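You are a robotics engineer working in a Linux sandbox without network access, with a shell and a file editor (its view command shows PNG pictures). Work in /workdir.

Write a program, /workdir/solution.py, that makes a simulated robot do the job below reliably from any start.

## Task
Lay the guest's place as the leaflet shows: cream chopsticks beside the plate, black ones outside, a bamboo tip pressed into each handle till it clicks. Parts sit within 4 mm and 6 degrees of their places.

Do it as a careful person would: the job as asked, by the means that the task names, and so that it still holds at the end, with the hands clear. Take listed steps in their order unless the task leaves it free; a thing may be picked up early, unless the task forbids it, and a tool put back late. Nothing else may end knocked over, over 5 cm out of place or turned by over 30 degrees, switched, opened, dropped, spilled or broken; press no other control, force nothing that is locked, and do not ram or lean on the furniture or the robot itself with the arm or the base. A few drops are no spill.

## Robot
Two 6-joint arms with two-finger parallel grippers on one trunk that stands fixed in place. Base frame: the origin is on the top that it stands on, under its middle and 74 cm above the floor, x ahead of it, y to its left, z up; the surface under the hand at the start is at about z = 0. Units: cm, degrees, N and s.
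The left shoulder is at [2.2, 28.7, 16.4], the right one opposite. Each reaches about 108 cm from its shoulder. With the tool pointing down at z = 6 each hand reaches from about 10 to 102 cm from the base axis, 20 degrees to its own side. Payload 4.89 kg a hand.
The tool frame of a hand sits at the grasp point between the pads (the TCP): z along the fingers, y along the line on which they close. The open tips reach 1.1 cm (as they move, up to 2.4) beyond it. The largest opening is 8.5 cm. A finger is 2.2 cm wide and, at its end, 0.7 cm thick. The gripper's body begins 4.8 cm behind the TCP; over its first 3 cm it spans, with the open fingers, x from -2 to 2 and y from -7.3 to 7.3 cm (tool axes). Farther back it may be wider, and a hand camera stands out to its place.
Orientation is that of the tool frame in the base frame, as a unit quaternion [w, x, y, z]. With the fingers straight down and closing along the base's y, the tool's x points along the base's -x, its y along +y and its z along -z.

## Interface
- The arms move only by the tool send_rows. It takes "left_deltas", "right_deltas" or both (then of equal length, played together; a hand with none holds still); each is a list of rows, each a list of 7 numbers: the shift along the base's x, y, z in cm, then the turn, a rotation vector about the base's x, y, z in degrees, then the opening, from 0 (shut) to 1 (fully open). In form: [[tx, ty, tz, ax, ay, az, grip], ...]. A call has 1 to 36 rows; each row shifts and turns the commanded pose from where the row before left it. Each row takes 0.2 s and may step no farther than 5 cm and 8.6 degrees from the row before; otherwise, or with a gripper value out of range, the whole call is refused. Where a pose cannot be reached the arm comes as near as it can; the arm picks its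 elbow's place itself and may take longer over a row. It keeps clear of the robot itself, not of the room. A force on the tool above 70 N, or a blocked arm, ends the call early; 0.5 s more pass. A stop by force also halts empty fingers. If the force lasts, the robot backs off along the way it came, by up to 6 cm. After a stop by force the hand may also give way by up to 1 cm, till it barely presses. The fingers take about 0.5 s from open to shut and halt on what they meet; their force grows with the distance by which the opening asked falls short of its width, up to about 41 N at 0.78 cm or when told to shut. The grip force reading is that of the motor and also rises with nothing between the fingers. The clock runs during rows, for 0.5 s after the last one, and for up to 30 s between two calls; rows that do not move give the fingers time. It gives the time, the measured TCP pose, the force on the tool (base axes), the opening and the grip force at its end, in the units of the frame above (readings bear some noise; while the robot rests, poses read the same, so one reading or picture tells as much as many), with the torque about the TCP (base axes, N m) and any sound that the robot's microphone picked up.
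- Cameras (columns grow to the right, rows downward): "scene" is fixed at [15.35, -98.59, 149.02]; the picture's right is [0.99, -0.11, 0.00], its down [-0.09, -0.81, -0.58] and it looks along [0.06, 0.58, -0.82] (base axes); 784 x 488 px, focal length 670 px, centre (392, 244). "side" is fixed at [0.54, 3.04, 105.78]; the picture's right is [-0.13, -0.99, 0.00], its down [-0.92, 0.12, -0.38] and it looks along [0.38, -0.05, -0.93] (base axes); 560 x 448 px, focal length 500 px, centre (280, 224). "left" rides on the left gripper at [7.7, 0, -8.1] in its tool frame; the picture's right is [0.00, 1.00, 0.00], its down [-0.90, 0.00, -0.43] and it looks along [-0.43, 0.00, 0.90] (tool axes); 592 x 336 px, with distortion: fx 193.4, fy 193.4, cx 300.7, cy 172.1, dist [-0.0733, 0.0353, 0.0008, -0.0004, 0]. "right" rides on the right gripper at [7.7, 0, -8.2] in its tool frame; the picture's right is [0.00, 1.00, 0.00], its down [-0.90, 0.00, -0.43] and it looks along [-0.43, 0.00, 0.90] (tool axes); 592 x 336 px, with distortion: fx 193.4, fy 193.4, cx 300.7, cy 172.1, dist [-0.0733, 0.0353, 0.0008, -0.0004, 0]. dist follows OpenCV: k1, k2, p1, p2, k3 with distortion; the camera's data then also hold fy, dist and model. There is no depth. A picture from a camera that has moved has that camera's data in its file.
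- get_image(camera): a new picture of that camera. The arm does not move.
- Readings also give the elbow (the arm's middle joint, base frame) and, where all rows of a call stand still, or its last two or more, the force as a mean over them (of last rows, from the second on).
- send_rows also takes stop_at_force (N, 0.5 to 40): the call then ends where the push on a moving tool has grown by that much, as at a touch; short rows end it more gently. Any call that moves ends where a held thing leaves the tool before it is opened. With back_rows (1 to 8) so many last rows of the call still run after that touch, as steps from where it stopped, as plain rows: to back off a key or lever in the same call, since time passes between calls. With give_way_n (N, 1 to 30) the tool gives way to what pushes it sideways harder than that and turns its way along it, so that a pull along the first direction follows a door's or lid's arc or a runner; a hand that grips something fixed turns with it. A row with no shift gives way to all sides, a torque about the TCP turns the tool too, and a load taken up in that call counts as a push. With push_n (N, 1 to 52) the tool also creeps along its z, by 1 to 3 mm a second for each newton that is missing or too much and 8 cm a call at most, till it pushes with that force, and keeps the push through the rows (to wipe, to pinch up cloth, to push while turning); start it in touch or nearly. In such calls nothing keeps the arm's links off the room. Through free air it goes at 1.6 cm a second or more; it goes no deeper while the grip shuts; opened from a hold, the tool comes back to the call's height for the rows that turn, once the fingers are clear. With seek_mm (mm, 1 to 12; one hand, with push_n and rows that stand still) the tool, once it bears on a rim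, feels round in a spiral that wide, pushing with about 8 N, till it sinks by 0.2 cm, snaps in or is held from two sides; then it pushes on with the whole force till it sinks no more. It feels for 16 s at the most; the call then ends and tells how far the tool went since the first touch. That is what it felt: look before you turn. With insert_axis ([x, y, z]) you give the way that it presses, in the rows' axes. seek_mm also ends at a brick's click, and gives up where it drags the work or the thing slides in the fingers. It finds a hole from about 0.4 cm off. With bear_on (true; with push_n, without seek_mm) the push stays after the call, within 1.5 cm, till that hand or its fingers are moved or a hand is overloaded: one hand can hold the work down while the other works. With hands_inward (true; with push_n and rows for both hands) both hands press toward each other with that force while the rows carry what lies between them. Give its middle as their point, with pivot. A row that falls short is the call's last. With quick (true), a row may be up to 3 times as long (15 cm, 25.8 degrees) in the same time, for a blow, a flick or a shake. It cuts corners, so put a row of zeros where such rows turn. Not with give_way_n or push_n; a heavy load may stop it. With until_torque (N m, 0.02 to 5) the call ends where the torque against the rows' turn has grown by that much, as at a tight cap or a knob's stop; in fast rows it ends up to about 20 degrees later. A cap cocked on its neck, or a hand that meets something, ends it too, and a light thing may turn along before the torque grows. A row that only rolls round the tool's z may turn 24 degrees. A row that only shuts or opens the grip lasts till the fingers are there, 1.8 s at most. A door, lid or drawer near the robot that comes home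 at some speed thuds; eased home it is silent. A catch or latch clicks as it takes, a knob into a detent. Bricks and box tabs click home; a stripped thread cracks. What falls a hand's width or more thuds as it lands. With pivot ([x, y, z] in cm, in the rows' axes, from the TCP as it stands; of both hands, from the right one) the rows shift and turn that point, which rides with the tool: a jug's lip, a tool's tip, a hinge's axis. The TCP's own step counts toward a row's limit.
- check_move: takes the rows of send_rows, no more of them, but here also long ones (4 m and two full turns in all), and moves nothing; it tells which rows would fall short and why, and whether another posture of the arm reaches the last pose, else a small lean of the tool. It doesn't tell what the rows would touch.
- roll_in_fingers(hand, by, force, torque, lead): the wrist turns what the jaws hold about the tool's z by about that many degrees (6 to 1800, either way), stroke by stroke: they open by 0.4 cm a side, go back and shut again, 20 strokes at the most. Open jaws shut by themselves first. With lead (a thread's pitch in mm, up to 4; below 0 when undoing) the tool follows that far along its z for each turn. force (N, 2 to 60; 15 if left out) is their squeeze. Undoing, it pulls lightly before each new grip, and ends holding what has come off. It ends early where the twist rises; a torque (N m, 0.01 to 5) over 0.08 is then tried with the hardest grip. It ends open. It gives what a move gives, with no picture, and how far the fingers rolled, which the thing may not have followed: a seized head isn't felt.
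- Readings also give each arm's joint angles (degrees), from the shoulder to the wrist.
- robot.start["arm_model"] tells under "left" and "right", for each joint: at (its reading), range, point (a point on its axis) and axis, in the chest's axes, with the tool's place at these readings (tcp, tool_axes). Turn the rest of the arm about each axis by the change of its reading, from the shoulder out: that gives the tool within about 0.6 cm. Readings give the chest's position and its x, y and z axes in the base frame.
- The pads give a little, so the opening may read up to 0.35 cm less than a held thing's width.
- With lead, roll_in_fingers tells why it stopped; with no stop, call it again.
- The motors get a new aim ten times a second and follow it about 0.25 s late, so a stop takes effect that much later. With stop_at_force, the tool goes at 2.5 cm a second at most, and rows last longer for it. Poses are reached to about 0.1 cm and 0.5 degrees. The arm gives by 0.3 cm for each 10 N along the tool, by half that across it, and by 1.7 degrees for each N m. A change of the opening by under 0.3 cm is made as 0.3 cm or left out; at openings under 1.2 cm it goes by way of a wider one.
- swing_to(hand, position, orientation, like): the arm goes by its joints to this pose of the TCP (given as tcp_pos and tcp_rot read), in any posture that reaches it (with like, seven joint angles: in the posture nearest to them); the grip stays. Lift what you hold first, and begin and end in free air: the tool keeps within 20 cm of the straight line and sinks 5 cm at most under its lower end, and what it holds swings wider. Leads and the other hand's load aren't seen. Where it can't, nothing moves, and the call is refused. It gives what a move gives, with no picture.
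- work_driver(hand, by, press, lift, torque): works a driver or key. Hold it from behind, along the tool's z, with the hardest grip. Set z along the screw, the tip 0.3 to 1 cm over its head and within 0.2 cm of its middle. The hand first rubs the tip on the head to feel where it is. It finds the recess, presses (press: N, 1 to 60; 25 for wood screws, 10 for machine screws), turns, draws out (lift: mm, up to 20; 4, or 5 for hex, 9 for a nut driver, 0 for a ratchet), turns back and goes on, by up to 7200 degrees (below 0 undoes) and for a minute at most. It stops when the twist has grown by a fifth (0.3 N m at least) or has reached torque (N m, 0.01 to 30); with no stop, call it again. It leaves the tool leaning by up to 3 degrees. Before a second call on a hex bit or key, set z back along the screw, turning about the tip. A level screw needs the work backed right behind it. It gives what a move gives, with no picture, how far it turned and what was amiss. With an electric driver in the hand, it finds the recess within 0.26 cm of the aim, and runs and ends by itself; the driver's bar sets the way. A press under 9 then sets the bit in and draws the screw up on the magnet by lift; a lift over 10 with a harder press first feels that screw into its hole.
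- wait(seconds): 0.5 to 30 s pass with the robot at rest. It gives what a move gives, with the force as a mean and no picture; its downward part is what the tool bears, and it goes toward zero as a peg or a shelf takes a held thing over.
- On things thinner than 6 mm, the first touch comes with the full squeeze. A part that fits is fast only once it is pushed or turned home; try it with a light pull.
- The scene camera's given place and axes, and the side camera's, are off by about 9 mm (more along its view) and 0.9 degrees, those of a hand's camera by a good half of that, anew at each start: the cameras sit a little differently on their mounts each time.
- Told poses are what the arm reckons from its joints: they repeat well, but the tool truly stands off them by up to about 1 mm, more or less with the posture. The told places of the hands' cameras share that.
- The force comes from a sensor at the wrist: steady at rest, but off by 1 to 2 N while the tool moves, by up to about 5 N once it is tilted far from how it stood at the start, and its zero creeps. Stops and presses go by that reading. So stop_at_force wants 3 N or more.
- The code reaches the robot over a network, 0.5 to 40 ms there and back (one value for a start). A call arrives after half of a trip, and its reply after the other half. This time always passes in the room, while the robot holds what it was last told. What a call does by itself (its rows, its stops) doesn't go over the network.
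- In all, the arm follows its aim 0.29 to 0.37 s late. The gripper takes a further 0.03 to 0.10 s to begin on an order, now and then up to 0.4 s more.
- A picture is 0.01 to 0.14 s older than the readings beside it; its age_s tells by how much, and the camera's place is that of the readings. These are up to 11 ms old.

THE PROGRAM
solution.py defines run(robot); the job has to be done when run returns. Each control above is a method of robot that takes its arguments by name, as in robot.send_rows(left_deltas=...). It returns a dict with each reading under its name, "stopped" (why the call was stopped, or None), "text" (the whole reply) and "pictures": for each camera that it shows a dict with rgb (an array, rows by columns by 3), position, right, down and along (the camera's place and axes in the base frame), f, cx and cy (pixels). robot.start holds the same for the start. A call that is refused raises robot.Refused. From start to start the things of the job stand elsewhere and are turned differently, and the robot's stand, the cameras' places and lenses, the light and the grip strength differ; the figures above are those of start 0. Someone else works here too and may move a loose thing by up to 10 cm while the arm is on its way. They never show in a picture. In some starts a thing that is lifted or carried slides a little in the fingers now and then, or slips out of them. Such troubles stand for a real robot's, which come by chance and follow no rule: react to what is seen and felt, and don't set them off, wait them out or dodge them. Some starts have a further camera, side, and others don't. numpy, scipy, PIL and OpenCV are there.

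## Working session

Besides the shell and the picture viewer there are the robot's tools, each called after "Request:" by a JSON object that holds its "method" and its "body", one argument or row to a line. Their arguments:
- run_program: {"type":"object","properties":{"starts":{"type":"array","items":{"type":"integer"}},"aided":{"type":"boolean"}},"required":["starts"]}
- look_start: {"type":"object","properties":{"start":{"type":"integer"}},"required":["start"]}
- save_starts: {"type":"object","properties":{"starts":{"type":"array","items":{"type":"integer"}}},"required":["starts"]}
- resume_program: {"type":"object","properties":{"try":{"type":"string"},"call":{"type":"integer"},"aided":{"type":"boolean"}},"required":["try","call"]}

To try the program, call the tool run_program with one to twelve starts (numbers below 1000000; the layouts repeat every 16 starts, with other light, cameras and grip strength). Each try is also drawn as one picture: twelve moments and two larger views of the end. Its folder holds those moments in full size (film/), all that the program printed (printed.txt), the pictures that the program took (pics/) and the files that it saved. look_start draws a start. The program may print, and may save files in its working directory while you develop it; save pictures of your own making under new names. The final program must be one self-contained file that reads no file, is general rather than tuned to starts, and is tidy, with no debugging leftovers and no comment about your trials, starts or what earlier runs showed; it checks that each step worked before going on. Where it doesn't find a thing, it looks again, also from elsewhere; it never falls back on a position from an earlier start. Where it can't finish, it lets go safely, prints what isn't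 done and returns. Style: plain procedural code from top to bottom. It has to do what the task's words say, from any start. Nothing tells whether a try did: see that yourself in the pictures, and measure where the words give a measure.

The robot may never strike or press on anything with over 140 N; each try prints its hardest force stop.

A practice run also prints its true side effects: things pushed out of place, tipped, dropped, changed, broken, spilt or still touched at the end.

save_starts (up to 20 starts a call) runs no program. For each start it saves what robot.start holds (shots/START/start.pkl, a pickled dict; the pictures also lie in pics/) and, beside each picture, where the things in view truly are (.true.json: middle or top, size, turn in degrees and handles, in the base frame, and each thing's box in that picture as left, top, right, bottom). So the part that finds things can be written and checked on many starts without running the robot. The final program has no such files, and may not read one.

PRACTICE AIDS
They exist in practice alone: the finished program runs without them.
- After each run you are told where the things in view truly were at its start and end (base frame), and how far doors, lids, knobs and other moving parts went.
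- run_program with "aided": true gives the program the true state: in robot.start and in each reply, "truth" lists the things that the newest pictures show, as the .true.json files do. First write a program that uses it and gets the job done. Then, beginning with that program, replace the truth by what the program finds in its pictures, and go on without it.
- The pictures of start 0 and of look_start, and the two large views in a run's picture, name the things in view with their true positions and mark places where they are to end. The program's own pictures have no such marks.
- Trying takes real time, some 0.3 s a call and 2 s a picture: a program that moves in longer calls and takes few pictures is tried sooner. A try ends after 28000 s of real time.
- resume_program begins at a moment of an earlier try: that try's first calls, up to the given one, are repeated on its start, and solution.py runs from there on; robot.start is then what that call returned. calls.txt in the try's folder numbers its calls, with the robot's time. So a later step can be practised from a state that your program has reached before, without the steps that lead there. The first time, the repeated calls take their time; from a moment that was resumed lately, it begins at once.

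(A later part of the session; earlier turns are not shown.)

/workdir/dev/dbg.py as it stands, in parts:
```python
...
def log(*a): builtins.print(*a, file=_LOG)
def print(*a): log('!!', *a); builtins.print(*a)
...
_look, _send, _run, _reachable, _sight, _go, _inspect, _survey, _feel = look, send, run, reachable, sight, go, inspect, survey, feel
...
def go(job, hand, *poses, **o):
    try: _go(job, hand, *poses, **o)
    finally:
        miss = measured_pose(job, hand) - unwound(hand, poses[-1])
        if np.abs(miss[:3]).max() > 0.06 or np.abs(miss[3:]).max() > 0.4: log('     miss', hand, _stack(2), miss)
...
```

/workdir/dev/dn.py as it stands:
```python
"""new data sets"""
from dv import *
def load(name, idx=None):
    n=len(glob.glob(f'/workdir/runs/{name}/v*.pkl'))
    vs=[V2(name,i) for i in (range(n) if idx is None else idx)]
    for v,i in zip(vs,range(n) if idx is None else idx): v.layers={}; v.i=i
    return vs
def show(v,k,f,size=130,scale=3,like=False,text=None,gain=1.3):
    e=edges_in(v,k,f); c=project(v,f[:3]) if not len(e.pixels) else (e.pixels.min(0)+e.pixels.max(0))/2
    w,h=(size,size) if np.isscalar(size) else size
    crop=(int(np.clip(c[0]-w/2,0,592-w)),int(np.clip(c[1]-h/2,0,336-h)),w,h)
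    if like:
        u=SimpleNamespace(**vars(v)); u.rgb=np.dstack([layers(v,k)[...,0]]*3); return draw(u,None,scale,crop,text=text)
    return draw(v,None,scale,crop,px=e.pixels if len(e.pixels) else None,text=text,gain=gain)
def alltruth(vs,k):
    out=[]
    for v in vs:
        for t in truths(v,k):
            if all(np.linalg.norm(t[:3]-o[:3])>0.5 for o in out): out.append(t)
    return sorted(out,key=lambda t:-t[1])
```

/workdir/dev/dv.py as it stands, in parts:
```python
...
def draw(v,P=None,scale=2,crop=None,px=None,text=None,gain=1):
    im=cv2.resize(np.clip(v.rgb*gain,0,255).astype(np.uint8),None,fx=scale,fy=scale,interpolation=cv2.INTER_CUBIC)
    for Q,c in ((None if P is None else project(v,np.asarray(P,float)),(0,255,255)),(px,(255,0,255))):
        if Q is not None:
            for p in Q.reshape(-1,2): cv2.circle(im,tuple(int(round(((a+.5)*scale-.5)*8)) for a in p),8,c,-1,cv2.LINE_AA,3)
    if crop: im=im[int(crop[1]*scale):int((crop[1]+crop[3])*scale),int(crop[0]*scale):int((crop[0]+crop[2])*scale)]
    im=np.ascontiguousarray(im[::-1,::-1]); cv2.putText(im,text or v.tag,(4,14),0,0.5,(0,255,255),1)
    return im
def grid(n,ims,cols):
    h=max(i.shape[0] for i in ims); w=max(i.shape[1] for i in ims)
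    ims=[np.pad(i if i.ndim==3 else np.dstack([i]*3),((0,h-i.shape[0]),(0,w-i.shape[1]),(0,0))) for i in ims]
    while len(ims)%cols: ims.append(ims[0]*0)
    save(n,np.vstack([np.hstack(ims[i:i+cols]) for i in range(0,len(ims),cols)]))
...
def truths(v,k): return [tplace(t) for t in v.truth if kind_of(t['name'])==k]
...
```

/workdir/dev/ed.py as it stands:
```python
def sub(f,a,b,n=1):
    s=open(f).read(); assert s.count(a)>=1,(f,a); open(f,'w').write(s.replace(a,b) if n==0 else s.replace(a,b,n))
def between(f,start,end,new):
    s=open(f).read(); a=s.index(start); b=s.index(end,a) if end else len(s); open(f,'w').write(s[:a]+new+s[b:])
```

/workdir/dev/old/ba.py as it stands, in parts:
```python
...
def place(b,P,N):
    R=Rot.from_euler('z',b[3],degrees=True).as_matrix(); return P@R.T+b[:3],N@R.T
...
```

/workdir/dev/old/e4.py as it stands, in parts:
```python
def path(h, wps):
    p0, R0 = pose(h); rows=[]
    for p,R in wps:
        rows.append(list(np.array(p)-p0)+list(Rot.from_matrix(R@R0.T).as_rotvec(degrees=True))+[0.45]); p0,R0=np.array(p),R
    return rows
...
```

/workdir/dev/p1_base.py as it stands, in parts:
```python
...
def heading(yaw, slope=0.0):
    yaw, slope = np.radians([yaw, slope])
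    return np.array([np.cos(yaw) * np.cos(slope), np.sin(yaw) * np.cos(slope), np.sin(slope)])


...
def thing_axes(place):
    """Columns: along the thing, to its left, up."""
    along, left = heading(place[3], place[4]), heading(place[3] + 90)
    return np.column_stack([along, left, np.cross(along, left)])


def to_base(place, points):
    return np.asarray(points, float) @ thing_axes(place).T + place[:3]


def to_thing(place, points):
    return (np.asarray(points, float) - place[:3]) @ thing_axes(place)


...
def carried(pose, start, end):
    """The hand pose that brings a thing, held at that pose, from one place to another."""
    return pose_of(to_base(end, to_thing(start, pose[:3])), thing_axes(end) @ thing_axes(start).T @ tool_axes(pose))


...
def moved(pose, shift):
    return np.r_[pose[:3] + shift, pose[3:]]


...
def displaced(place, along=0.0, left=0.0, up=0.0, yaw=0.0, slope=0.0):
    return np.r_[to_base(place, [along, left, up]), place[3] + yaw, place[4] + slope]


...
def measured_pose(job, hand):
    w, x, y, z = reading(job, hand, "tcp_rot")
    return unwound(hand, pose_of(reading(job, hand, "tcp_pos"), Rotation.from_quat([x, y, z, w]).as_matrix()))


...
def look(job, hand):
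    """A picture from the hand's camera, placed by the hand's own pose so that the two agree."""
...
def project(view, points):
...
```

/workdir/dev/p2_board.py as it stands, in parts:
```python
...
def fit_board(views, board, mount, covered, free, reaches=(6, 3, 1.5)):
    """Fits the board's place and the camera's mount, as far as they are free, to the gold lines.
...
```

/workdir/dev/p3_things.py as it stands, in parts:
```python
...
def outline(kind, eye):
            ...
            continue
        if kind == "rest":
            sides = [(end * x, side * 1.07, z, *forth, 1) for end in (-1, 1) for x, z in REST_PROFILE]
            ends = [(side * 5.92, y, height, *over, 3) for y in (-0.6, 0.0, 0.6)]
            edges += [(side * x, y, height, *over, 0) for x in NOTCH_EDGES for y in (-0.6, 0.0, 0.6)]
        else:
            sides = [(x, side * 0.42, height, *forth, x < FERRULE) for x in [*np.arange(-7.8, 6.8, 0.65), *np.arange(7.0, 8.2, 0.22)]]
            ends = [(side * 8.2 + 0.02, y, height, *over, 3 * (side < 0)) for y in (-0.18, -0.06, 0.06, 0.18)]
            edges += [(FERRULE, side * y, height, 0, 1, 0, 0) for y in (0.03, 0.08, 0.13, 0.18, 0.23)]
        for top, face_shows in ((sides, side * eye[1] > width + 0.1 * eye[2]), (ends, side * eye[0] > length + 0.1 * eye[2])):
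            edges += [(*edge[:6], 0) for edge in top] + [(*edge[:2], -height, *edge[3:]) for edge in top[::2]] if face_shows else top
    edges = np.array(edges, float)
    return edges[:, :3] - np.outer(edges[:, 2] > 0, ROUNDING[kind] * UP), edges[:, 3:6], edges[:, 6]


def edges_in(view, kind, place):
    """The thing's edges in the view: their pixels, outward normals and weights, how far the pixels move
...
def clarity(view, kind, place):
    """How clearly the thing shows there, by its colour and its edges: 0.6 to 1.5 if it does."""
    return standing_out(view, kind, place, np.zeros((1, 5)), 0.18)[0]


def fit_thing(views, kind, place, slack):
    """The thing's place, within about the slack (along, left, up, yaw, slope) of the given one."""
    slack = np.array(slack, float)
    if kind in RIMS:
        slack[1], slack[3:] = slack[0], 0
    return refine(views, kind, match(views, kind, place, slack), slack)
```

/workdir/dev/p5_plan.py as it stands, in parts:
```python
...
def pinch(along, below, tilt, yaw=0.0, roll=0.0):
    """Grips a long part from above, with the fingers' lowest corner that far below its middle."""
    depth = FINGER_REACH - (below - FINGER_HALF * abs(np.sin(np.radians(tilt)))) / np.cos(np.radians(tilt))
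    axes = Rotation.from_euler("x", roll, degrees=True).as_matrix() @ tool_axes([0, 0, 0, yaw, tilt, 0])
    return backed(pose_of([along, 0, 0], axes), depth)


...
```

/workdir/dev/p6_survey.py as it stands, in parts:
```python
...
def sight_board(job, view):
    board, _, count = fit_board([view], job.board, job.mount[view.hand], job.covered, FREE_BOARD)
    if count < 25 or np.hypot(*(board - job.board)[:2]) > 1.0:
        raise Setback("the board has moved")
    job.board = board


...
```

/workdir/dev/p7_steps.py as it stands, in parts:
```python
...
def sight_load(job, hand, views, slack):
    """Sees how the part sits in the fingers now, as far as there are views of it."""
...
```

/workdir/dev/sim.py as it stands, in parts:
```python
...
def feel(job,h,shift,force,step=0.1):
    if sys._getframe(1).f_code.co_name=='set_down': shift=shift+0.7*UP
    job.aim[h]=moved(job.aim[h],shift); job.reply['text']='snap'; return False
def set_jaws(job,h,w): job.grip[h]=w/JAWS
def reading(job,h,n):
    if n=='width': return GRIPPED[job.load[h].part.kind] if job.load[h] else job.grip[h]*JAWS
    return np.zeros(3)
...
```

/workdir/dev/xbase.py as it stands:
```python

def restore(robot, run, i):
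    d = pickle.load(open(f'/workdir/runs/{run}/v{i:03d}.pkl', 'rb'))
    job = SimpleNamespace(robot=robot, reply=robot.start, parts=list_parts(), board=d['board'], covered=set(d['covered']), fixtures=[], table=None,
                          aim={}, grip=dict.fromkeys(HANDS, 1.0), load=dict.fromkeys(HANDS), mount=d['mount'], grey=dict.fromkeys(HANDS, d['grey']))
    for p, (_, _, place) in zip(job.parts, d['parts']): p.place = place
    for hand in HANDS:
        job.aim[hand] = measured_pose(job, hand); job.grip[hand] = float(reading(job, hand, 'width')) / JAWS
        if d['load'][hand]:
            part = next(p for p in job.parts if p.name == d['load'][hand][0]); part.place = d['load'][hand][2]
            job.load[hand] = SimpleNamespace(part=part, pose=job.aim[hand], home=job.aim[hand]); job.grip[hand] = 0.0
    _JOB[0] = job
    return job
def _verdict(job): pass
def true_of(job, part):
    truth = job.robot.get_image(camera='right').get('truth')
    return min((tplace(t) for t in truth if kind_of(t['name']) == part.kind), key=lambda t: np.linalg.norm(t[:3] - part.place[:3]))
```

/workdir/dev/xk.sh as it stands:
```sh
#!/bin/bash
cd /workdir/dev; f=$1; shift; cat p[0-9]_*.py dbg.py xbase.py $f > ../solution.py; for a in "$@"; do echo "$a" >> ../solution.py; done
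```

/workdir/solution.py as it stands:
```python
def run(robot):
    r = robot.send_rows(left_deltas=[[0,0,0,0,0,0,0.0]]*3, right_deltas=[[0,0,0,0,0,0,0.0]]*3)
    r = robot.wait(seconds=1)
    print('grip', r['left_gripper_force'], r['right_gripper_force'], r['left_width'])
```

Request:
{"method": "run_program", "body": {
  "starts": [0,3,5,6,9,101,102,103],
  "aided": true
}}

```text
start 0: the program ran to its end; ended at 3 s after 2 calls; force stops 0; side effects: none; picture: runs/026_start0/film.png
truly, at the start (base frame, cm): lacquer place board middle [30.2, 3.4, 0.7], turned -86.0 degrees; chopstick rest middle [26.2, 43.2, 1.4], turned -93.0 degrees; bone plate middle [43.0, 39.0, 1.7], turned -93.0 degrees; handleless cup middle [30.4, 32.0, 3.1], turned -93.0 degrees; cream chopstick handle middle [25.9, -22.2, 2.2], turned -87.0 degrees; cream chopstick handle middle [26.2, -27.2, 2.2], turned -87.0 degrees; black chopstick handle middle [26.4, -32.2, 2.2], turned -87.0 degrees; black chopstick handle middle [26.7, -37.2, 2.2], turned -87.0 degrees; bamboo tip middle [41.0, -21.5, 2.0], turned -87.0 degrees; bamboo tip middle [41.3, -26.5, 2.0], turned -87.0 degrees; bamboo tip middle [41.5, -31.4, 2.0], turned -87.0 degrees; bamboo tip middle [41.8, -36.5, 2.0], turned -87.0 degrees; place setting leaflet middle [58.6, 3.5, 13.3], turned -90.0 degrees; china tray middle [37.0, 39.4, 0.7], turned -93.0 degrees; chopstick tray middle [32.2, -29.4, 1.1], turned -87.0 degrees
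truly, at the end (base frame, cm): lacquer place board middle [30.2, 3.4, 0.7], turned -86.0 degrees; chopstick rest middle [26.2, 43.2, 1.4], turned -93.0 degrees; bone plate middle [43.0, 39.0, 1.7], turned -93.0 degrees; handleless cup middle [30.4, 32.0, 3.1], turned -93.0 degrees; cream chopstick handle middle [25.9, -22.2, 2.2], turned -87.0 degrees; cream chopstick handle middle [26.2, -27.2, 2.2], turned -87.0 degrees; black chopstick handle middle [26.4, -32.2, 2.2], turned -87.0 degrees; black chopstick handle middle [26.7, -37.2, 2.2], turned -87.0 degrees; bamboo tip middle [41.0, -21.5, 2.0], turned -87.0 degrees; bamboo tip middle [41.3, -26.5, 2.0], turned -87.0 degrees; bamboo tip middle [41.5, -31.4, 2.0], turned -87.0 degrees; bamboo tip middle [41.8, -36.5, 2.0], turned -87.0 degrees; place setting leaflet middle [58.6, 3.5, 13.3], turned -90.0 degrees; china tray middle [37.0, 39.4, 0.7], turned -93.0 degrees; chopstick tray middle [32.2, -29.4, 1.1], turned -87.0 degrees
grip 30.1 33.8 0.0

start 3: the program ran to its end; ended at 3 s after 2 calls; force stops 0; side effects: none; picture: runs/026_start3/film.png
truly, at the start (base frame, cm): lacquer place board middle [32.2, 3.7, 0.7], turned -91.0 degrees; chopstick rest middle [24.0, 40.5, 1.4], turned -84.0 degrees; bone plate middle [41.2, 39.0, 1.7], turned -84.0 degrees; handleless cup middle [29.8, 30.1, 3.1], turned -84.0 degrees; cream chopstick handle middle [24.8, -21.6, 2.2], turned -90.0 degrees; cream chopstick handle middle [24.9, -26.6, 2.2], turned -90.0 degrees; black chopstick handle middle [24.9, -31.6, 2.2], turned -90.0 degrees; black chopstick handle middle [24.9, -36.6, 2.2], turned -90.0 degrees; bamboo tip middle [39.9, -21.6, 2.0], turned -89.0 degrees; bamboo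 tip middle [40.0, -26.6, 2.0], turned -89.0 degrees; bamboo tip middle [40.0, -31.5, 2.0], turned -90.0 degrees; bamboo tip middle [40.0, -36.6, 2.0], turned -89.0 degrees; place setting leaflet middle [60.8, -0.1, 13.3], turned -89.0 degrees; chopstick tray middle [30.8, -29.1, 1.1], turned -90.0 degrees; china tray middle [35.2, 38.4, 0.7], turned -84.0 degrees
truly, at the end (base frame, cm): lacquer place board middle [32.2, 3.7, 0.7], turned -91.0 degrees; chopstick rest middle [24.0, 40.5, 1.4], turned -84.0 degrees; bone plate middle [41.2, 39.0, 1.7], turned -84.0 degrees; handleless cup middle [29.8, 30.1, 3.1], turned -84.0 degrees; cream chopstick handle middle [24.8, -21.6, 2.2], turned -90.0 degrees; cream chopstick handle middle [24.9, -26.6, 2.2], turned -90.0 degrees; black chopstick handle middle [24.9, -31.6, 2.2], turned -90.0 degrees; black chopstick handle middle [24.9, -36.6, 2.2], turned -90.0 degrees; bamboo tip middle [39.9, -21.6, 2.0], turned -89.0 degrees; bamboo tip middle [40.0, -26.6, 2.0], turned -89.0 degrees; bamboo tip middle [40.0, -31.5, 2.0], turned -90.0 degrees; bamboo tip middle [40.0, -36.6, 2.0], turned -89.0 degrees; place setting leaflet middle [60.8, -0.1, 13.3], turned -89.0 degrees; chopstick tray middle [30.8, -29.1, 1.1], turned -90.0 degrees; china tray middle [35.2, 38.4, 0.7], turned -84.0 degrees
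grip 33.2 33.2 0.0

start 5: the program ran to its end; ended at 3 s after 2 calls; force stops 0; side effects: none; picture: runs/026_start5/film.png
truly, at the start (base frame, cm): lacquer place board middle [33.0, 2.5, 0.7], turned -91.0 degrees; chopstick rest middle [20.5, 37.2, 1.4], turned -87.0 degrees; bone plate middle [37.6, 34.9, 1.7], turned -87.0 degrees; handleless cup middle [25.9, 26.5, 3.1], turned -87.0 degrees; cream chopstick handle middle [27.2, -21.0, 2.2], turned -90.0 degrees; cream chopstick handle middle [27.2, -26.0, 2.2], turned -90.0 degrees; black chopstick handle middle [27.2, -31.0, 2.2], turned -90.0 degrees; black chopstick handle middle [27.2, -36.0, 2.2], turned -90.0 degrees; bamboo tip middle [42.3, -21.0, 2.0], turned -90.0 degrees; bamboo tip middle [42.3, -26.0, 2.0], turned -90.0 degrees; bamboo tip middle [42.3, -30.9, 2.0], turned -90.0 degrees; bamboo tip middle [42.3, -36.0, 2.0], turned -90.0 degrees; place setting leaflet middle [61.0, 1.5, 13.3], turned -90.0 degrees; chopstick tray middle [33.1, -28.5, 1.1], turned -90.0 degrees; china tray middle [31.6, 34.6, 0.7], turned -87.0 degrees
truly, at the end (base frame, cm): lacquer place board middle [33.0, 2.5, 0.7], turned -91.0 degrees; chopstick rest middle [20.5, 37.2, 1.4], turned -87.0 degrees; bone plate middle [37.6, 34.9, 1.7], turned -87.0 degrees; handleless cup middle [25.9, 26.5, 3.1], turned -87.0 degrees; cream chopstick handle middle [27.2, -21.0, 2.2], turned -90.0 degrees; cream chopstick handle middle [27.2, -26.0, 2.2], turned -90.0 degrees; black chopstick handle middle [27.2, -31.0, 2.2], turned -90.0 degrees; black chopstick handle middle [27.2, -36.0, 2.2], turned -90.0 degrees; bamboo tip middle [42.3, -21.0, 2.0], turned -90.0 degrees; bamboo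 tip middle [42.3, -26.0, 2.0], turned -90.0 degrees; bamboo tip middle [42.3, -30.9, 2.0], turned -90.0 degrees; bamboo tip middle [42.3, -36.0, 2.0], turned -90.0 degrees; place setting leaflet middle [61.0, 1.5, 13.3], turned -90.0 degrees; chopstick tray middle [33.1, -28.5, 1.1], turned -90.0 degrees; china tray middle [31.6, 34.6, 0.7], turned -87.0 degrees
grip 16.9 17.8 0.0

start 6: the program ran to its end; ended at 3 s after 2 calls; force stops 0; side effects: none; picture: runs/026_start6/film.png
truly, at the start (base frame, cm): lacquer place board middle [37.2, 3.3, 0.7], turned -94.0 degrees; chopstick rest middle [25.7, 41.5, 1.4], turned -88.0 degrees; bone plate middle [42.8, 39.1, 1.7], turned -88.0 degrees; handleless cup middle [31.0, 30.8, 3.1], turned -88.0 degrees; cream chopstick handle middle [32.1, -21.8, 2.2], turned -90.0 degrees; cream chopstick handle middle [32.1, -26.8, 2.2], turned -90.0 degrees; black chopstick handle middle [32.1, -31.8, 2.2], turned -90.0 degrees; black chopstick handle middle [32.1, -36.8, 2.2], turned -90.0 degrees; bamboo tip middle [47.2, -21.8, 2.0], turned -90.0 degrees; bamboo tip middle [47.2, -26.8, 2.0], turned -90.0 degrees; bamboo tip middle [47.2, -31.7, 2.0], turned -90.0 degrees; bamboo tip middle [47.2, -36.8, 2.0], turned -90.0 degrees; place setting leaflet middle [63.6, 3.5, 13.3], turned -90.0 degrees; chopstick tray middle [38.0, -29.3, 1.1], turned -90.0 degrees
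truly, at the end (base frame, cm): lacquer place board middle [37.2, 3.3, 0.7], turned -94.0 degrees; chopstick rest middle [25.7, 41.5, 1.4], turned -88.0 degrees; bone plate middle [42.8, 39.1, 1.7], turned -88.0 degrees; handleless cup middle [31.0, 30.8, 3.1], turned -88.0 degrees; cream chopstick handle middle [32.1, -21.8, 2.2], turned -90.0 degrees; cream chopstick handle middle [32.1, -26.8, 2.2], turned -90.0 degrees; black chopstick handle middle [32.1, -31.8, 2.2], turned -90.0 degrees; black chopstick handle middle [32.1, -36.8, 2.2], turned -90.0 degrees; bamboo tip middle [47.2, -21.8, 2.0], turned -90.0 degrees; bamboo tip middle [47.2, -26.8, 2.0], turned -90.0 degrees; bamboo tip middle [47.2, -31.7, 2.0], turned -90.0 degrees; bamboo tip middle [47.2, -36.8, 2.0], turned -90.0 degrees; place setting leaflet middle [63.6, 3.5, 13.3], turned -90.0 degrees; chopstick tray middle [38.0, -29.3, 1.1], turned -90.0 degrees
grip 19.6 19.2 0.0

start 9: the program ran to its end; ended at 3 s after 2 calls; force stops 0; side effects: none; picture: runs/026_start9/film.png
truly, at the start (base frame, cm): lacquer place board middle [32.6, 8.5, 0.7], turned -90.0 degrees; chopstick rest middle [23.6, 48.5, 1.4], turned -96.0 degrees; bone plate middle [40.2, 43.5, 1.7], turned -96.0 degrees; handleless cup middle [27.2, 37.0, 3.1], turned -96.0 degrees; cream chopstick handle middle [25.0, -16.4, 2.2], turned -93.0 degrees; cream chopstick handle middle [24.8, -21.4, 2.2], turned -93.0 degrees; black chopstick handle middle [24.5, -26.4, 2.2], turned -93.0 degrees; black chopstick handle middle [24.3, -31.4, 2.2], turned -93.0 degrees; bamboo tip middle [40.1, -17.2, 2.0], turned -93.0 degrees; bamboo tip middle [39.9, -22.2, 2.0], turned -93.0 degrees;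 bamboo tip middle [39.6, -27.1, 2.0], turned -93.0 degrees; bamboo tip middle [39.4, -32.2, 2.0], turned -93.0 degrees; place setting leaflet middle [59.2, 3.3, 13.3], turned -87.0 degrees; chopstick tray middle [30.6, -24.2, 1.1], turned -93.0 degrees; china tray middle [34.2, 44.1, 0.7], turned -96.0 degrees
truly, at the end (base frame, cm): lacquer place board middle [32.6, 8.5, 0.7], turned -90.0 degrees; chopstick rest middle [23.6, 48.5, 1.4], turned -96.0 degrees; bone plate middle [40.2, 43.5, 1.7], turned -96.0 degrees; handleless cup middle [27.2, 37.0, 3.1], turned -96.0 degrees; cream chopstick handle middle [25.0, -16.4, 2.2], turned -93.0 degrees; cream chopstick handle middle [24.8, -21.4, 2.2], turned -93.0 degrees; black chopstick handle middle [24.5, -26.4, 2.2], turned -93.0 degrees; black chopstick handle middle [24.3, -31.4, 2.2], turned -93.0 degrees; bamboo tip middle [40.1, -17.2, 2.0], turned -93.0 degrees; bamboo tip middle [39.9, -22.2, 2.0], turned -93.0 degrees; bamboo tip middle [39.6, -27.1, 2.0], turned -93.0 degrees; bamboo tip middle [39.4, -32.2, 2.0], turned -93.0 degrees; place setting leaflet middle [59.2, 3.3, 13.3], turned -87.0 degrees; chopstick tray middle [30.6, -24.2, 1.1], turned -93.0 degrees; china tray middle [34.2, 44.1, 0.7], turned -96.0 degrees
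grip 24.8 25.5 0.0

start 101: the program ran to its end; ended at 3 s after 2 calls; force stops 0; side effects: none; picture: runs/026_start101/film.png
truly, at the start (base frame, cm): lacquer place board middle [33.0, 2.5, 0.7], turned -91.0 degrees; chopstick rest middle [20.5, 37.2, 1.4], turned -87.0 degrees; bone plate middle [37.6, 34.9, 1.7], turned -87.0 degrees; handleless cup middle [25.9, 26.5, 3.1], turned -87.0 degrees; cream chopstick handle middle [27.2, -21.0, 2.2], turned -90.0 degrees; cream chopstick handle middle [27.2, -26.0, 2.2], turned -90.0 degrees; black chopstick handle middle [27.2, -31.0, 2.2], turned -90.0 degrees; black chopstick handle middle [27.2, -36.0, 2.2], turned -90.0 degrees; bamboo tip middle [42.3, -21.0, 2.0], turned -90.0 degrees; bamboo tip middle [42.3, -26.0, 2.0], turned -90.0 degrees; bamboo tip middle [42.3, -30.9, 2.0], turned -90.0 degrees; bamboo tip middle [42.3, -36.0, 2.0], turned -90.0 degrees; place setting leaflet middle [61.0, 1.5, 13.3], turned -90.0 degrees; china tray middle [31.6, 34.6, 0.7], turned -87.0 degrees; chopstick tray middle [33.1, -28.5, 1.1], turned -90.0 degrees
truly, at the end (base frame, cm): lacquer place board middle [33.0, 2.5, 0.7], turned -91.0 degrees; chopstick rest middle [20.5, 37.2, 1.4], turned -87.0 degrees; bone plate middle [37.6, 34.9, 1.7], turned -87.0 degrees; handleless cup middle [25.9, 26.5, 3.1], turned -87.0 degrees; cream chopstick handle middle [27.2, -21.0, 2.2], turned -90.0 degrees; cream chopstick handle middle [27.2, -26.0, 2.2], turned -90.0 degrees; black chopstick handle middle [27.2, -31.0, 2.2], turned -90.0 degrees; black chopstick handle middle [27.2, -36.0, 2.2], turned -90.0 degrees; bamboo tip middle [42.3, -21.0, 2.0], turned -90.0 degrees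; bamboo tip middle [42.3, -26.0, 2.0], turned -90.0 degrees; bamboo tip middle [42.3, -30.9, 2.0], turned -90.0 degrees; bamboo tip middle [42.3, -36.0, 2.0], turned -90.0 degrees; place setting leaflet middle [61.0, 1.5, 13.3], turned -90.0 degrees; china tray middle [31.6, 34.6, 0.7], turned -87.0 degrees; chopstick tray middle [33.1, -28.5, 1.1], turned -90.0 degrees
grip 27.8 30.1 0.0

start 102: the program ran to its end; ended at 3 s after 2 calls; force stops 0; side effects: none; picture: runs/026_start102/film.png
truly, at the start (base frame, cm): lacquer place board middle [37.2, 3.3, 0.7], turned -94.0 degrees; chopstick rest middle [25.7, 41.5, 1.4], turned -88.0 degrees; bone plate middle [42.8, 39.1, 1.7], turned -88.0 degrees; handleless cup middle [31.0, 30.8, 3.1], turned -88.0 degrees; cream chopstick handle middle [32.1, -21.8, 2.2], turned -90.0 degrees; cream chopstick handle middle [32.1, -26.8, 2.2], turned -90.0 degrees; black chopstick handle middle [32.1, -31.8, 2.2], turned -90.0 degrees; black chopstick handle middle [32.1, -36.8, 2.2], turned -90.0 degrees; bamboo tip middle [47.2, -21.8, 2.0], turned -90.0 degrees; bamboo tip middle [47.2, -26.8, 2.0], turned -90.0 degrees; bamboo tip middle [47.2, -31.7, 2.0], turned -90.0 degrees; bamboo tip middle [47.2, -36.8, 2.0], turned -90.0 degrees; place setting leaflet middle [63.6, 3.5, 13.3], turned -90.0 degrees; chopstick tray middle [38.0, -29.3, 1.1], turned -90.0 degrees
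truly, at the end (base frame, cm): lacquer place board middle [37.2, 3.3, 0.7], turned -94.0 degrees; chopstick rest middle [25.7, 41.5, 1.4], turned -88.0 degrees; bone plate middle [42.8, 39.1, 1.7], turned -88.0 degrees; handleless cup middle [31.0, 30.8, 3.1], turned -88.0 degrees; cream chopstick handle middle [32.1, -21.8, 2.2], turned -90.0 degrees; cream chopstick handle middle [32.1, -26.8, 2.2], turned -90.0 degrees; black chopstick handle middle [32.1, -31.8, 2.2], turned -90.0 degrees; black chopstick handle middle [32.1, -36.8, 2.2], turned -90.0 degrees; bamboo tip middle [47.2, -21.8, 2.0], turned -90.0 degrees; bamboo tip middle [47.2, -26.8, 2.0], turned -90.0 degrees; bamboo tip middle [47.2, -31.7, 2.0], turned -90.0 degrees; bamboo tip middle [47.2, -36.8, 2.0], turned -90.0 degrees; place setting leaflet middle [63.6, 3.5, 13.3], turned -90.0 degrees; chopstick tray middle [38.0, -29.3, 1.1], turned -90.0 degrees
grip 26.3 26.7 0.0

start 103: the program ran to its end; ended at 3 s after 2 calls; force stops 0; side effects: none; picture: runs/026_start103/film.png
truly, at the start (base frame, cm): lacquer place board middle [31.0, 9.2, 0.7], turned 169.0 degrees; chopstick rest middle [26.2, 46.3, 1.4], turned -94.0 degrees; bone plate middle [42.9, 41.9, 1.7], turned -94.0 degrees; handleless cup middle [30.2, 35.0, 3.1], turned -94.0 degrees; cream chopstick handle middle [30.1, -16.1, 2.2], turned -87.0 degrees; cream chopstick handle middle [30.4, -21.1, 2.2], turned -87.0 degrees; black chopstick handle middle [30.6, -26.1, 2.2], turned -87.0 degrees; black chopstick handle middle [30.9, -31.1, 2.2], turned -87.0 degrees; bamboo tip middle [45.2, -15.4, 2.0], turned -87.0 degrees; bamboo tip middle [45.5, -20.4, 2.0], turned -87.0 degrees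; bamboo tip middle [45.7, -25.3, 2.0], turned -87.0 degrees; bamboo tip middle [46.0, -30.4, 2.0], turned -87.0 degrees; place setting leaflet middle [65.6, 11.0, 13.3], turned -94.0 degrees; china tray middle [36.9, 42.3, 0.7], turned -94.0 degrees; chopstick tray middle [36.4, -23.3, 1.1], turned -87.0 degrees
truly, at the end (base frame, cm): lacquer place board middle [31.0, 9.2, 0.7], turned 169.0 degrees; chopstick rest middle [26.2, 46.3, 1.4], turned -94.0 degrees; bone plate middle [42.9, 41.9, 1.7], turned -94.0 degrees; handleless cup middle [30.2, 35.0, 3.1], turned -94.0 degrees; cream chopstick handle middle [30.1, -16.1, 2.2], turned -87.0 degrees; cream chopstick handle middle [30.4, -21.1, 2.2], turned -87.0 degrees; black chopstick handle middle [30.6, -26.1, 2.2], turned -87.0 degrees; black chopstick handle middle [30.9, -31.1, 2.2], turned -87.0 degrees; bamboo tip middle [45.2, -15.4, 2.0], turned -87.0 degrees; bamboo tip middle [45.5, -20.4, 2.0], turned -87.0 degrees; bamboo tip middle [45.7, -25.3, 2.0], turned -87.0 degrees; bamboo tip middle [46.0, -30.4, 2.0], turned -87.0 degrees; place setting leaflet middle [65.6, 11.0, 13.3], turned -94.0 degrees; china tray middle [36.9, 42.3, 0.7], turned -94.0 degrees; chopstick tray middle [36.4, -23.3, 1.1], turned -87.0 degrees
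grip 35.6 35.5 0.0
```

```bash
cd /workdir/dev; grep -n "v050" ../runs/024_start5/log.txt; cat > x2.py <<'E'
def _run(robot):
    job = restore(robot, RUN, IDX); hand, helper = 'right', 'left'
    tip = job.load[hand].part; handle = tip.mate; load = job.load[hand]
    view = look(job, hand); sight_board(job, view); fit_board([view], job.board, job.mount[hand], job.covered, FREE_CAMERA)
    sight_load(job, helper, [view], (0.8, 0.5, 0, 1.5, 0))
    sight_load(job, hand, [view], (0.8, 0.3, 0, 0, 0))
    axis = thing_axes(handle.place)[:, 0]
    go(job, hand, *(carried(load.pose, tip.place, displaced(handle.place, SEATED + gap, up=RISE)) for gap in (3.2, 1.85)), step=0.5, turn=2.0)
    feel(job, hand, -2.0 * axis, 8)
    for h in HANDS: sight_load(job, h, [], None)
    log('rel', to_thing(handle.place, tip.place[:3]), true_of(job, tip), true_of(job, handle))
    set_jaws(job, hand, 1.35); job.load[hand] = None
    push = carried(pinch(4.33 + 1.1 + 0.5, 1.1, 0), ORIGIN, tip.place)
    go(job, hand, moved(job.aim[hand], 6.2 * axis), step=1.0); go(job, hand, push, step=0.5, turn=4)
    set_jaws(job, hand, 0.0); look(job, hand); log(true_of(job, tip), true_of(job, handle))
    job.reply = robot.wait(seconds=0.5); start = {h: measured_pose(job, h) for h in HANDS}; f0 = {h: reading(job, h, 'ft_force') for h in HANDS}
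    log('grip', [reading(job, h, 'gripper_force') for h in HANDS])
    for k in range(28):
        _send(job, hand, [[*map(float, -0.15 * axis), 0, 0, 0, 0.0]] + [[0.0] * 7] * 2)
        log('%.2f' % (0.15 * k + 0.15), *(to_thing(np.r_[0, 0, 0, handle.place[3:]], x) for x in ((measured_pose(job, hand) - start[hand])[:3], (measured_pose(job, helper) - start[helper])[:3],
            reading(job, hand, 'ft_force') - f0[hand])), reading(job, hand, 'width'), 'snap' in job.reply['text'])
        if abs(reading(job, hand, 'ft_force') @ axis) > 32: break
    look(job, hand); log(true_of(job, tip), true_of(job, handle))
E
./xk.sh x2.py "RUN, IDX, RISE = '024_start5', 50, 0.0"
```

```text
176:  [v050 right join call 256]
```

Request:
{"method": "resume_program", "body": {
  "try": "024_start5",
  "call": 256,
  "aided": true
}}

```text
start 5: the program ran to its end; ended at 440 s after 44 calls; force stops 0; side effects: cv handle2 is still touched; cv tip2 is still touched; picture: runs/027_start5/film.png
truly, at the start (base frame, cm): lacquer place board middle [33.0, 2.5, 0.7], turned -91.0 degrees; chopstick rest middle [20.5, 37.2, 1.4], turned -87.0 degrees; bone plate middle [37.6, 34.9, 1.7], turned -87.0 degrees; handleless cup middle [25.9, 26.5, 3.1], turned -87.0 degrees; cream chopstick handle middle [27.2, -21.0, 2.2], turned -90.0 degrees; cream chopstick handle middle [27.2, -26.0, 2.2], turned -90.0 degrees; black chopstick handle middle [27.2, -31.0, 2.2], turned -90.0 degrees; black chopstick handle middle [27.2, -36.0, 2.2], turned -90.0 degrees; bamboo tip middle [42.3, -21.0, 2.0], turned -90.0 degrees; bamboo tip middle [42.3, -26.0, 2.0], turned -90.0 degrees; bamboo tip middle [42.3, -30.9, 2.0], turned -90.0 degrees; bamboo tip middle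 [42.3, -36.0, 2.0], turned -90.0 degrees; place setting leaflet middle [61.0, 1.5, 13.3], turned -90.0 degrees; chopstick tray middle [33.1, -28.5, 1.1], turned -90.0 degrees; china tray middle [31.6, 34.6, 0.7], turned -87.0 degrees
truly, at the end (base frame, cm): lacquer place board middle [32.9, 2.4, 0.7], turned -91.0 degrees; chopstick rest middle [38.2, -5.9, 1.9], turned -91.0 degrees; bone plate middle [37.6, 34.9, 1.7], turned -87.0 degrees; handleless cup middle [25.9, 26.5, 3.1], turned -87.0 degrees; cream chopstick handle middle [30.7, -1.4, 2.0], turned -91.0 degrees; cream chopstick handle middle [28.3, -3.9, 1.9], turned -91.0 degrees; black chopstick handle middle [30.6, -7.7, 2.0], turned -90.0 degrees; black chopstick handle middle [30.6, -10.4, 2.0], turned -90.0 degrees; bamboo tip middle [41.8, -1.5, 2.8], turned -89.0 degrees; bamboo tip middle [39.3, -4.0, 2.7], turned -88.0 degrees; bamboo tip middle [42.3, -30.9, 2.0], turned -90.0 degrees; bamboo tip middle [42.3, -36.0, 2.0], turned -90.0 degrees; place setting leaflet middle [61.0, 1.5, 13.3], turned -90.0 degrees; chopstick tray middle [33.1, -28.5, 1.1], turned -90.0 degrees; china tray middle [31.6, 34.6, 0.7], turned -87.0 degrees
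calls {'get_image': 9, 'send_rows': 34, 'wait': 1} real 122 cpu 1
```

```bash
cd /workdir/runs; grep -v "miss" 027_start5/log.txt | cut -c1-160
```

```text
get_image keys ['stopped', 'text', 'taken', 'truth', 'pictures']
  [v000 right  call 1]
     sight cream moved [-0.03  0.05  0.   -0.08  0.  ] err [-0.08  0.05 -0.01 -0.62  0.1 ] clar [1.55]
     sight tip moved [ 0.   -0.03  0.    0.    0.  ] err [-0.13  0.   -0.   -1.61  0.41] clar [1.43]
  >> 395.1 right  : stopped in row 21 (right hand): touch [0.4 0.5 0.6] 0.53
     feel right [] asked 2.00 went 1.53 aside [-0.   -0.03  0.03] True [0.4 0.5 0.6]
rel [11.78 -0.    0.16] [42.2 -4.   3.2  2.   6. ] [30.3 -3.9  2.2 -1.   4. ]
  [v001 right  call 10]
[42.2 -4.   2.9  1.   3. ] [30.3 -3.9  2.2 -1.   4. ]
grip [array(22.2), array(18.1)]
0.15 [-0.18 -0.07  0.  ] [0. 0. 0.] [-0.29 -0.4   0.12] 0.0 False
0.30 [-0.28 -0.08  0.01] [0. 0. 0.] [-0.2  -0.1  -0.09] 0.0 False
0.45 [-0.42 -0.04 -0.01] [-0.02 -0.    0.  ] [1.   0.01 0.03] 0.0 False
0.60 [-0.54 -0.09  0.05] [-0.11  0.01 -0.02] [ 3.49 -0.16 -0.33] 0.0 False
0.75 [-0.59 -0.04  0.01] [-0.16  0.02 -0.03] [ 4.81 -0.34 -0.01] 0.0 False
0.90 [-0.68 -0.01  0.1 ] [-0.2  -0.   -0.04] [ 6.69 -0.21 -0.44] 0.0 False
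1.05 [-0.81 -0.01  0.09] [-0.29  0.02 -0.04] [8.22 0.   0.06] 0.0 False
1.20 [-0.9  -0.    0.13] [-0.33  0.02 -0.05] [9.63 0.02 0.17] 0.0 False
1.35 [-1.15 -0.07  0.05] [-0.18 -0.   -0.01] [ 5.23 -0.03  0.26] 0.0 True
1.50 [-1.26 -0.01  0.02] [-0.23  0.01 -0.01] [6.92 0.19 0.05] 0.0 False
1.65 [-1.36 -0.02  0.05] [-0.29  0.01 -0.05] [ 9.22 -0.18 -0.  ] 0.0 False
1.80 [-1.49 -0.02  0.08] [-0.28  0.01 -0.04] [ 8.5  -0.09 -0.26] 0.0 False
1.95 [-1.6  -0.01  0.1 ] [-0.36  0.03 -0.06] [11.42 -0.55 -0.25] 0.0 False
2.10 [-1.66 -0.01  0.14] [-0.42  0.02 -0.06] [13.12 -0.33 -0.26] 0.0 False
2.25 [-1.76 -0.06  0.13] [-0.48  0.   -0.06] [15.84 -0.2  -0.03] 0.0 False
2.40 [-1.81 -0.09  0.12] [-0.52  0.   -0.06] [17.23 -0.08 -0.13] 0.0 False
2.55 [-1.91 -0.04  0.12] [-0.61  0.   -0.02] [19.84 -0.25 -0.1 ] 0.0 False
2.70 [-2.01 -0.11  0.19] [-0.69  0.03 -0.07] [22.17 -0.22  0.25] 0.0 False
2.85 [-2.08 -0.06  0.24] [-0.74  0.01 -0.1 ] [23.94  0.31 -0.06] 0.0 False
3.00 [-2.19 -0.07  0.23] [-0.79  0.02 -0.14] [25.47  0.22  0.24] 0.0 False
3.15 [-2.38 -0.03  0.26] [-0.81  0.03 -0.15] [25.19  0.02  0.46] 0.0 False
3.30 [-2.48 -0.02  0.28] [-0.81  0.03 -0.15] [25.07  0.02  0.16] 0.0 False
3.45 [-2.62 -0.03  0.23] [-0.81  0.03 -0.15] [25.08 -0.18  0.36] 0.0 False
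3.60 [-2.76 -0.03  0.28] [-0.8   0.03 -0.16] [24.59  0.11  0.49] 0.0 False
3.75 [-2.92 -0.03  0.3 ] [-0.81  0.03 -0.16] [24.57  0.01  0.3 ] 0.0 False
3.90 [-3.06 -0.12  0.23] [-0.81  0.03 -0.16] [24.98 -0.18  0.37] 0.0 False
4.05 [-3.2  -0.1   0.25] [-0.8   0.04 -0.17] [24.61 -0.19  0.79] 0.0 False
4.20 [-3.39 -0.1   0.26] [-0.81  0.03 -0.16] [25.   -0.28  0.67] 0.0 False
  [v002 right  call 42]
[41.8 -1.5  2.8  1.   4. ] [28.3 -3.9  1.9 -1.   3. ]
!! calls {'get_image': 9, 'send_rows': 34, 'wait': 1} real 122 cpu 1
```

```bash
cd /workdir/dev; cat > t22.py <<'E'
from dn import *
import collections
rows=collections.defaultdict(list)
for d in sorted(glob.glob('/workdir/runs/02[34]_*')):
    name=os.path.basename(d)
    for v in load(name):
        if v.by[0] not in ('inspect','take','set_down','join'): continue
        for k in HANDLES:
            for t in truths(v,k):
                eye=to_thing(t,v.at)
                if abs(eye[1])>1.5 or abs(eye[0])>14 or eye[2]>26: continue
                if v.by[0]=='inspect':
                    b=truths(v,'board')
                    if not b: continue
                    bb,_,n=fit_board([v],v.board,v.mount,v.covered,FREE_BOARD); berr=np.r_[(bb-b[0])[:2],0]
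                else: berr=np.zeros(3)
                if abs(t[4]-4)<1.5 and abs(t[2]-2.04)<0.07: t[2]=2.04; t[4]=4.1
                f=fit_thing([v],k,t,(1.0,0.5,0,2,0))
                rows[v.by[0],v.hand,k,'fwd' if v.axes[2]@heading(t[3])+v.axes[1]@heading(t[3])>0 else 'bwd'].append((to_thing(t,f[:3]-berr)[0],eye[0],eye[2]))
for key in sorted(rows):
    a=np.array(rows[key]); print(key,len(a),'err %.2f sd %.2f max %.2f'%(np.median(a[:,0]),a[:,0].std(),np.abs(a[:,0]).max()),'eye',np.median(a[:,1:],0))
E
time python3 t22.py
```

```text
('inspect', 'left', 'black', 'bwd') 23 err 0.05 sd 0.07 max 0.16 eye [ 3.64 20.68]
('inspect', 'left', 'black', 'fwd') 74 err -0.04 sd 0.07 max 0.19 eye [-0.36 20.95]
('inspect', 'left', 'cream', 'bwd') 27 err -0.01 sd 0.08 max 0.19 eye [ 5.43 20.7 ]
('inspect', 'left', 'cream', 'fwd') 59 err -0.04 sd 0.11 max 0.42 eye [-0.43 21.06]
('inspect', 'right', 'black', 'bwd') 3 err -0.14 sd 0.05 max 0.14 eye [ 5.15 20.56]
('inspect', 'right', 'black', 'fwd') 47 err -0.05 sd 0.09 max 0.26 eye [-0.52 20.91]
('inspect', 'right', 'cream', 'bwd') 13 err 0.04 sd 0.13 max 0.23 eye [ 4.91 20.64]
('inspect', 'right', 'cream', 'fwd') 58 err -0.08 sd 0.18 max 0.82 eye [-0.51 20.91]
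('join', 'left', 'black', 'fwd') 1 err 0.04 sd 0.00 max 0.04 eye [11.53 12.26]
('join', 'left', 'cream', 'fwd') 4 err 0.08 sd 0.02 max 0.10 eye [11.31 12.32]
('join', 'right', 'black', 'fwd') 30 err 0.06 sd 0.06 max 0.13 eye [11.14 12.09]
('join', 'right', 'cream', 'fwd') 29 err 0.05 sd 0.08 max 0.23 eye [11.12 12.22]
('set_down', 'left', 'black', 'bwd') 3 err 0.00 sd 0.00 max 0.00 eye [-5.69  9.11]
('set_down', 'left', 'black', 'fwd') 29 err 0.31 sd 0.13 max 0.52 eye [-11.64   9.13]
('set_down', 'left', 'cream', 'bwd') 3 err -0.03 sd 0.02 max 0.06 eye [-5.19  9.65]
('set_down', 'left', 'cream', 'fwd') 37 err 0.20 sd 0.15 max 0.42 eye [-11.3    8.97]
('set_down', 'right', 'black', 'fwd') 31 err -0.01 sd 0.11 max 0.29 eye [-6.31 11.16]
('set_down', 'right', 'cream', 'fwd') 44 err -0.02 sd 0.15 max 0.48 eye [-6.22 11.06]
('take', 'left', 'black', 'bwd') 11 err -0.00 sd 0.04 max 0.15 eye [-8.65 10.16]
('take', 'left', 'black', 'fwd') 30 err 0.14 sd 0.16 max 0.32 eye [-12.34  13.68]
('take', 'left', 'cream', 'fwd') 36 err 0.06 sd 0.11 max 0.38 eye [-12.12  13.52]
('take', 'right', 'black', 'fwd') 31 err -0.06 sd 0.11 max 0.30 eye [-5.56 15.49]
('take', 'right', 'cream', 'fwd') 44 err -0.00 sd 0.15 max 0.53 eye [-5.63 15.48]
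real	0m56.778s
user	1m17.148s
sys	0m4.869s
```

```bash
cd /workdir/dev; cat > t23.py <<'E'
from dn import *
cases=[]
for d in sorted(glob.glob('/workdir/runs/02[34]_*')):
    name=os.path.basename(d)
    for v in load(name):
        if v.by[0] not in ('inspect','take','set_down','join'): continue
        for k in HANDLES:
            for t in truths(v,k):
                eye=to_thing(t,v.at)
                if abs(eye[1])>1.5 or abs(eye[0])>14 or eye[2]>26: continue
                berr=np.zeros(3)
                if v.by[0]=='inspect':
                    b=truths(v,'board')
                    if not b: continue
                    bb,_,n=fit_board([v],v.board,v.mount,v.covered,FREE_BOARD); berr=np.r_[(bb-b[0])[:2],0]
                if abs(t[4]-4)<1.5 and abs(t[2]-2.04)<0.07: t[2]=2.04; t[4]=4.1
                cases.append((name,v.i,v.by[0],k,moved(t,berr)))
pickle.dump(cases,open('cases_h.pkl','wb')); print(len(cases))
E
python3 t23.py; cat > t24.py <<'E'
from dn import *
cases=pickle.load(open('cases_h.pkl','rb')); out=[]
for name,i,by,k,t in cases:
    if by!=sys.argv[1]: continue
    v=load(name,[i])[0]; f=fit_thing([v],k,t,(1.0,0.5,0,2,0)); out.append((abs(to_thing(t,f[:3])[0]),to_thing(t,f[:3])[0],name,i,k,t))
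out.sort(key=lambda o:-o[0]); ims=[]
for _,e,name,i,k,t in out[:24:2]:
    v=load(name,[i])[0]; px=edges_in(v,k,t).pixels; col=[]
    for x in (-8,7.5):
        c=project(v,to_base(t,[x,0,0.3])); col.append(draw(v,None,5,(int(np.clip(c[0]-15,0,560)),int(np.clip(c[1]-20,0,296)),30,40),px=px,text='%s %.2f'%(v.tag[3:],e),gain=1))
    ims.append(np.vstack(col))
grid('a',ims,12)
E
python3 t24.py inspect
```

```text
667
```

View /workdir/view/a.png

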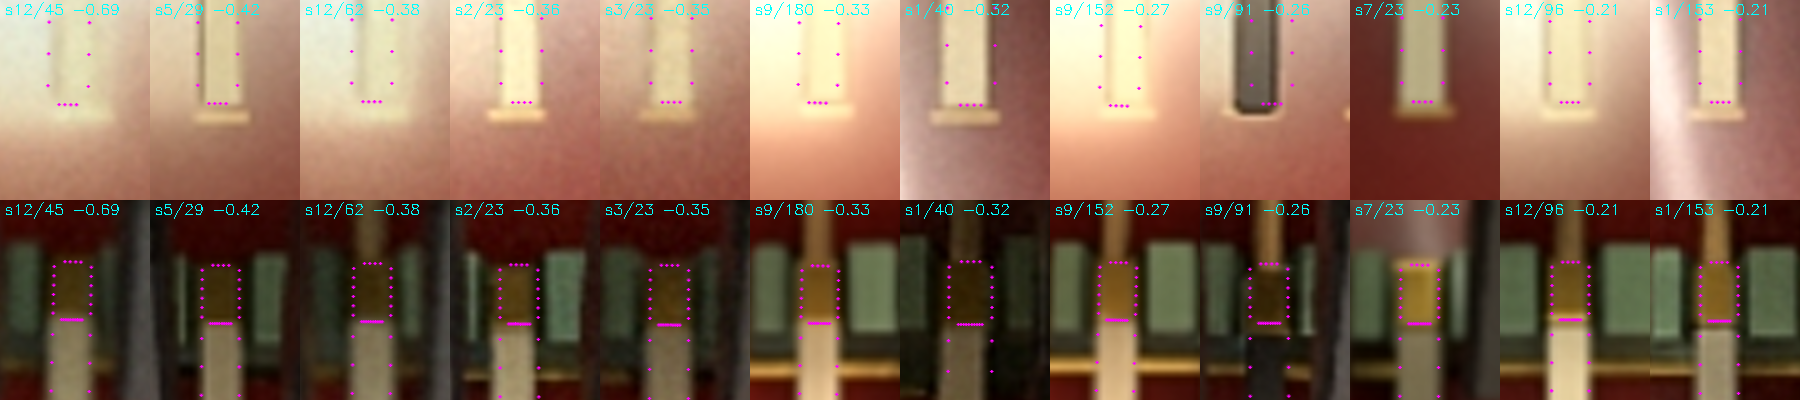

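```bash
cd /workdir/dev; cat > t25.py <<'E'
from dn import *
import collections, dv
from multiprocessing import Pool
cases=pickle.load(open('cases_h.pkl','rb'))
def one(c):
    name,i,by,k,t=c; v=load(name,[i])[0]; r=np.random.default_rng(i)
    f=fit_thing([v],k,displaced(t,r.uniform(-.5,.5),r.uniform(-.2,.2)),(1.5,0.5,0,2,0)); return np.r_[to_thing(t,f[:3])[:2],clarity(v,k,f)]
if __name__=='__main__':
    E=np.array(Pool(2).map(one,cases)); pickle.dump(E,open('E_h.pkl','wb'))
    keys=[(c[2],c[3],'far' if c[2] in('take','set_down') and to_thing(c[4],load(c[0],[c[1]])[0].at)[0]<-9 else '') for c in cases]
    for key in sorted(set(keys)):
        a=E[[k==key for k in keys]]; print(key,len(a),'med %.2f sd %.2f max %.2f n>0.2 %d'%(np.median(a[:,0]),a[:,0].std(),np.abs(a[:,0]).max(),(np.abs(a[:,0])>0.2).sum()),'lat sd %.2f'%a[:,1].std(),'clar min %.2f'%a[:,2].min())
E
time python3 t25.py; cp p3_things.py p3_old.txt
python3 - <<'E'
from ed import *
sub('p3_things.py',"edges += [(FERRULE, side * y, height, 0, 1, 0, 0) for y in (0.03, 0.08, 0.13, 0.18, 0.23)]","edges += [(FERRULE, side * y, height, 0, 1, 0, 1) for y in np.linspace(0.01, 0.25, 10)]")
E
python3 t25.py
```

```text
('inspect', 'black', '') 147 med -0.04 sd 0.08 max 0.26 n>0.2 3 lat sd 0.08 clar min 0.87
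('inspect', 'cream', '') 157 med -0.04 sd 0.17 max 0.97 n>0.2 21 lat sd 0.06 clar min 0.95
('join', 'black', '') 31 med 0.06 sd 0.05 max 0.13 n>0.2 0 lat sd 0.10 clar min 1.35
('join', 'cream', '') 33 med 0.05 sd 0.34 max 1.39 n>0.2 2 lat sd 0.11 clar min 0.77
('set_down', 'black', '') 31 med -0.01 sd 0.14 max 0.44 n>0.2 3 lat sd 0.06 clar min 0.00
('set_down', 'black', 'far') 32 med 0.24 sd 0.13 max 0.52 n>0.2 23 lat sd 0.05 clar min 0.72
('set_down', 'cream', '') 52 med -0.02 sd 0.16 max 0.53 n>0.2 6 lat sd 0.06 clar min 0.00
('set_down', 'cream', 'far') 32 med 0.27 sd 0.13 max 0.48 n>0.2 21 lat sd 0.05 clar min 0.99
('take', 'black', '') 38 med -0.06 sd 0.17 max 0.49 n>0.2 8 lat sd 0.09 clar min 0.00
('take', 'black', 'far') 34 med 0.13 sd 0.18 max 0.32 n>0.2 14 lat sd 0.06 clar min 0.00
('take', 'cream', '') 47 med 0.01 sd 0.38 max 2.46 n>0.2 7 lat sd 0.05 clar min 1.07
('take', 'cream', 'far') 33 med 0.06 sd 0.12 max 0.38 n>0.2 7 lat sd 0.03 clar min 1.15
('inspect', 'black', '') 147 med -0.06 sd 0.14 max 0.51 n>0.2 26 lat sd 0.08 clar min 0.80
('inspect', 'cream', '') 157 med -0.03 sd 0.10 max 0.36 n>0.2 9 lat sd 0.06 clar min 0.93
('join', 'black', '') 31 med 0.00 sd 0.10 max 0.32 n>0.2 1 lat sd 0.09 clar min 1.10
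('join', 'cream', '') 33 med 0.04 sd 0.07 max 0.16 n>0.2 0 lat sd 0.10 clar min 0.86
('set_down', 'black', '') 31 med -0.00 sd 0.14 max 0.44 n>0.2 3 lat sd 0.06 clar min 0.00
('set_down', 'black', 'far') 32 med -0.29 sd 0.21 max 0.66 n>0.2 24 lat sd 0.05 clar min 0.78
('set_down', 'cream', '') 52 med -0.02 sd 0.26 max 1.50 n>0.2 9 lat sd 0.06 clar min 0.00
('set_down', 'cream', 'far') 32 med 0.06 sd 0.15 max 0.42 n>0.2 11 lat sd 0.04 clar min 1.20
('take', 'black', '') 38 med -0.13 sd 0.21 max 0.50 n>0.2 16 lat sd 0.09 clar min 0.00
('take', 'black', 'far') 34 med -0.23 sd 0.21 max 0.73 n>0.2 20 lat sd 0.06 clar min 0.00
('take', 'cream', '') 47 med 0.00 sd 0.13 max 0.53 n>0.2 3 lat sd 0.05 clar min 1.01
('take', 'cream', 'far') 33 med 0.01 sd 0.11 max 0.28 n>0.2 6 lat sd 0.03 clar min 1.20
real	0m40.854s
user	1m8.340s
sys	0m5.345s
```

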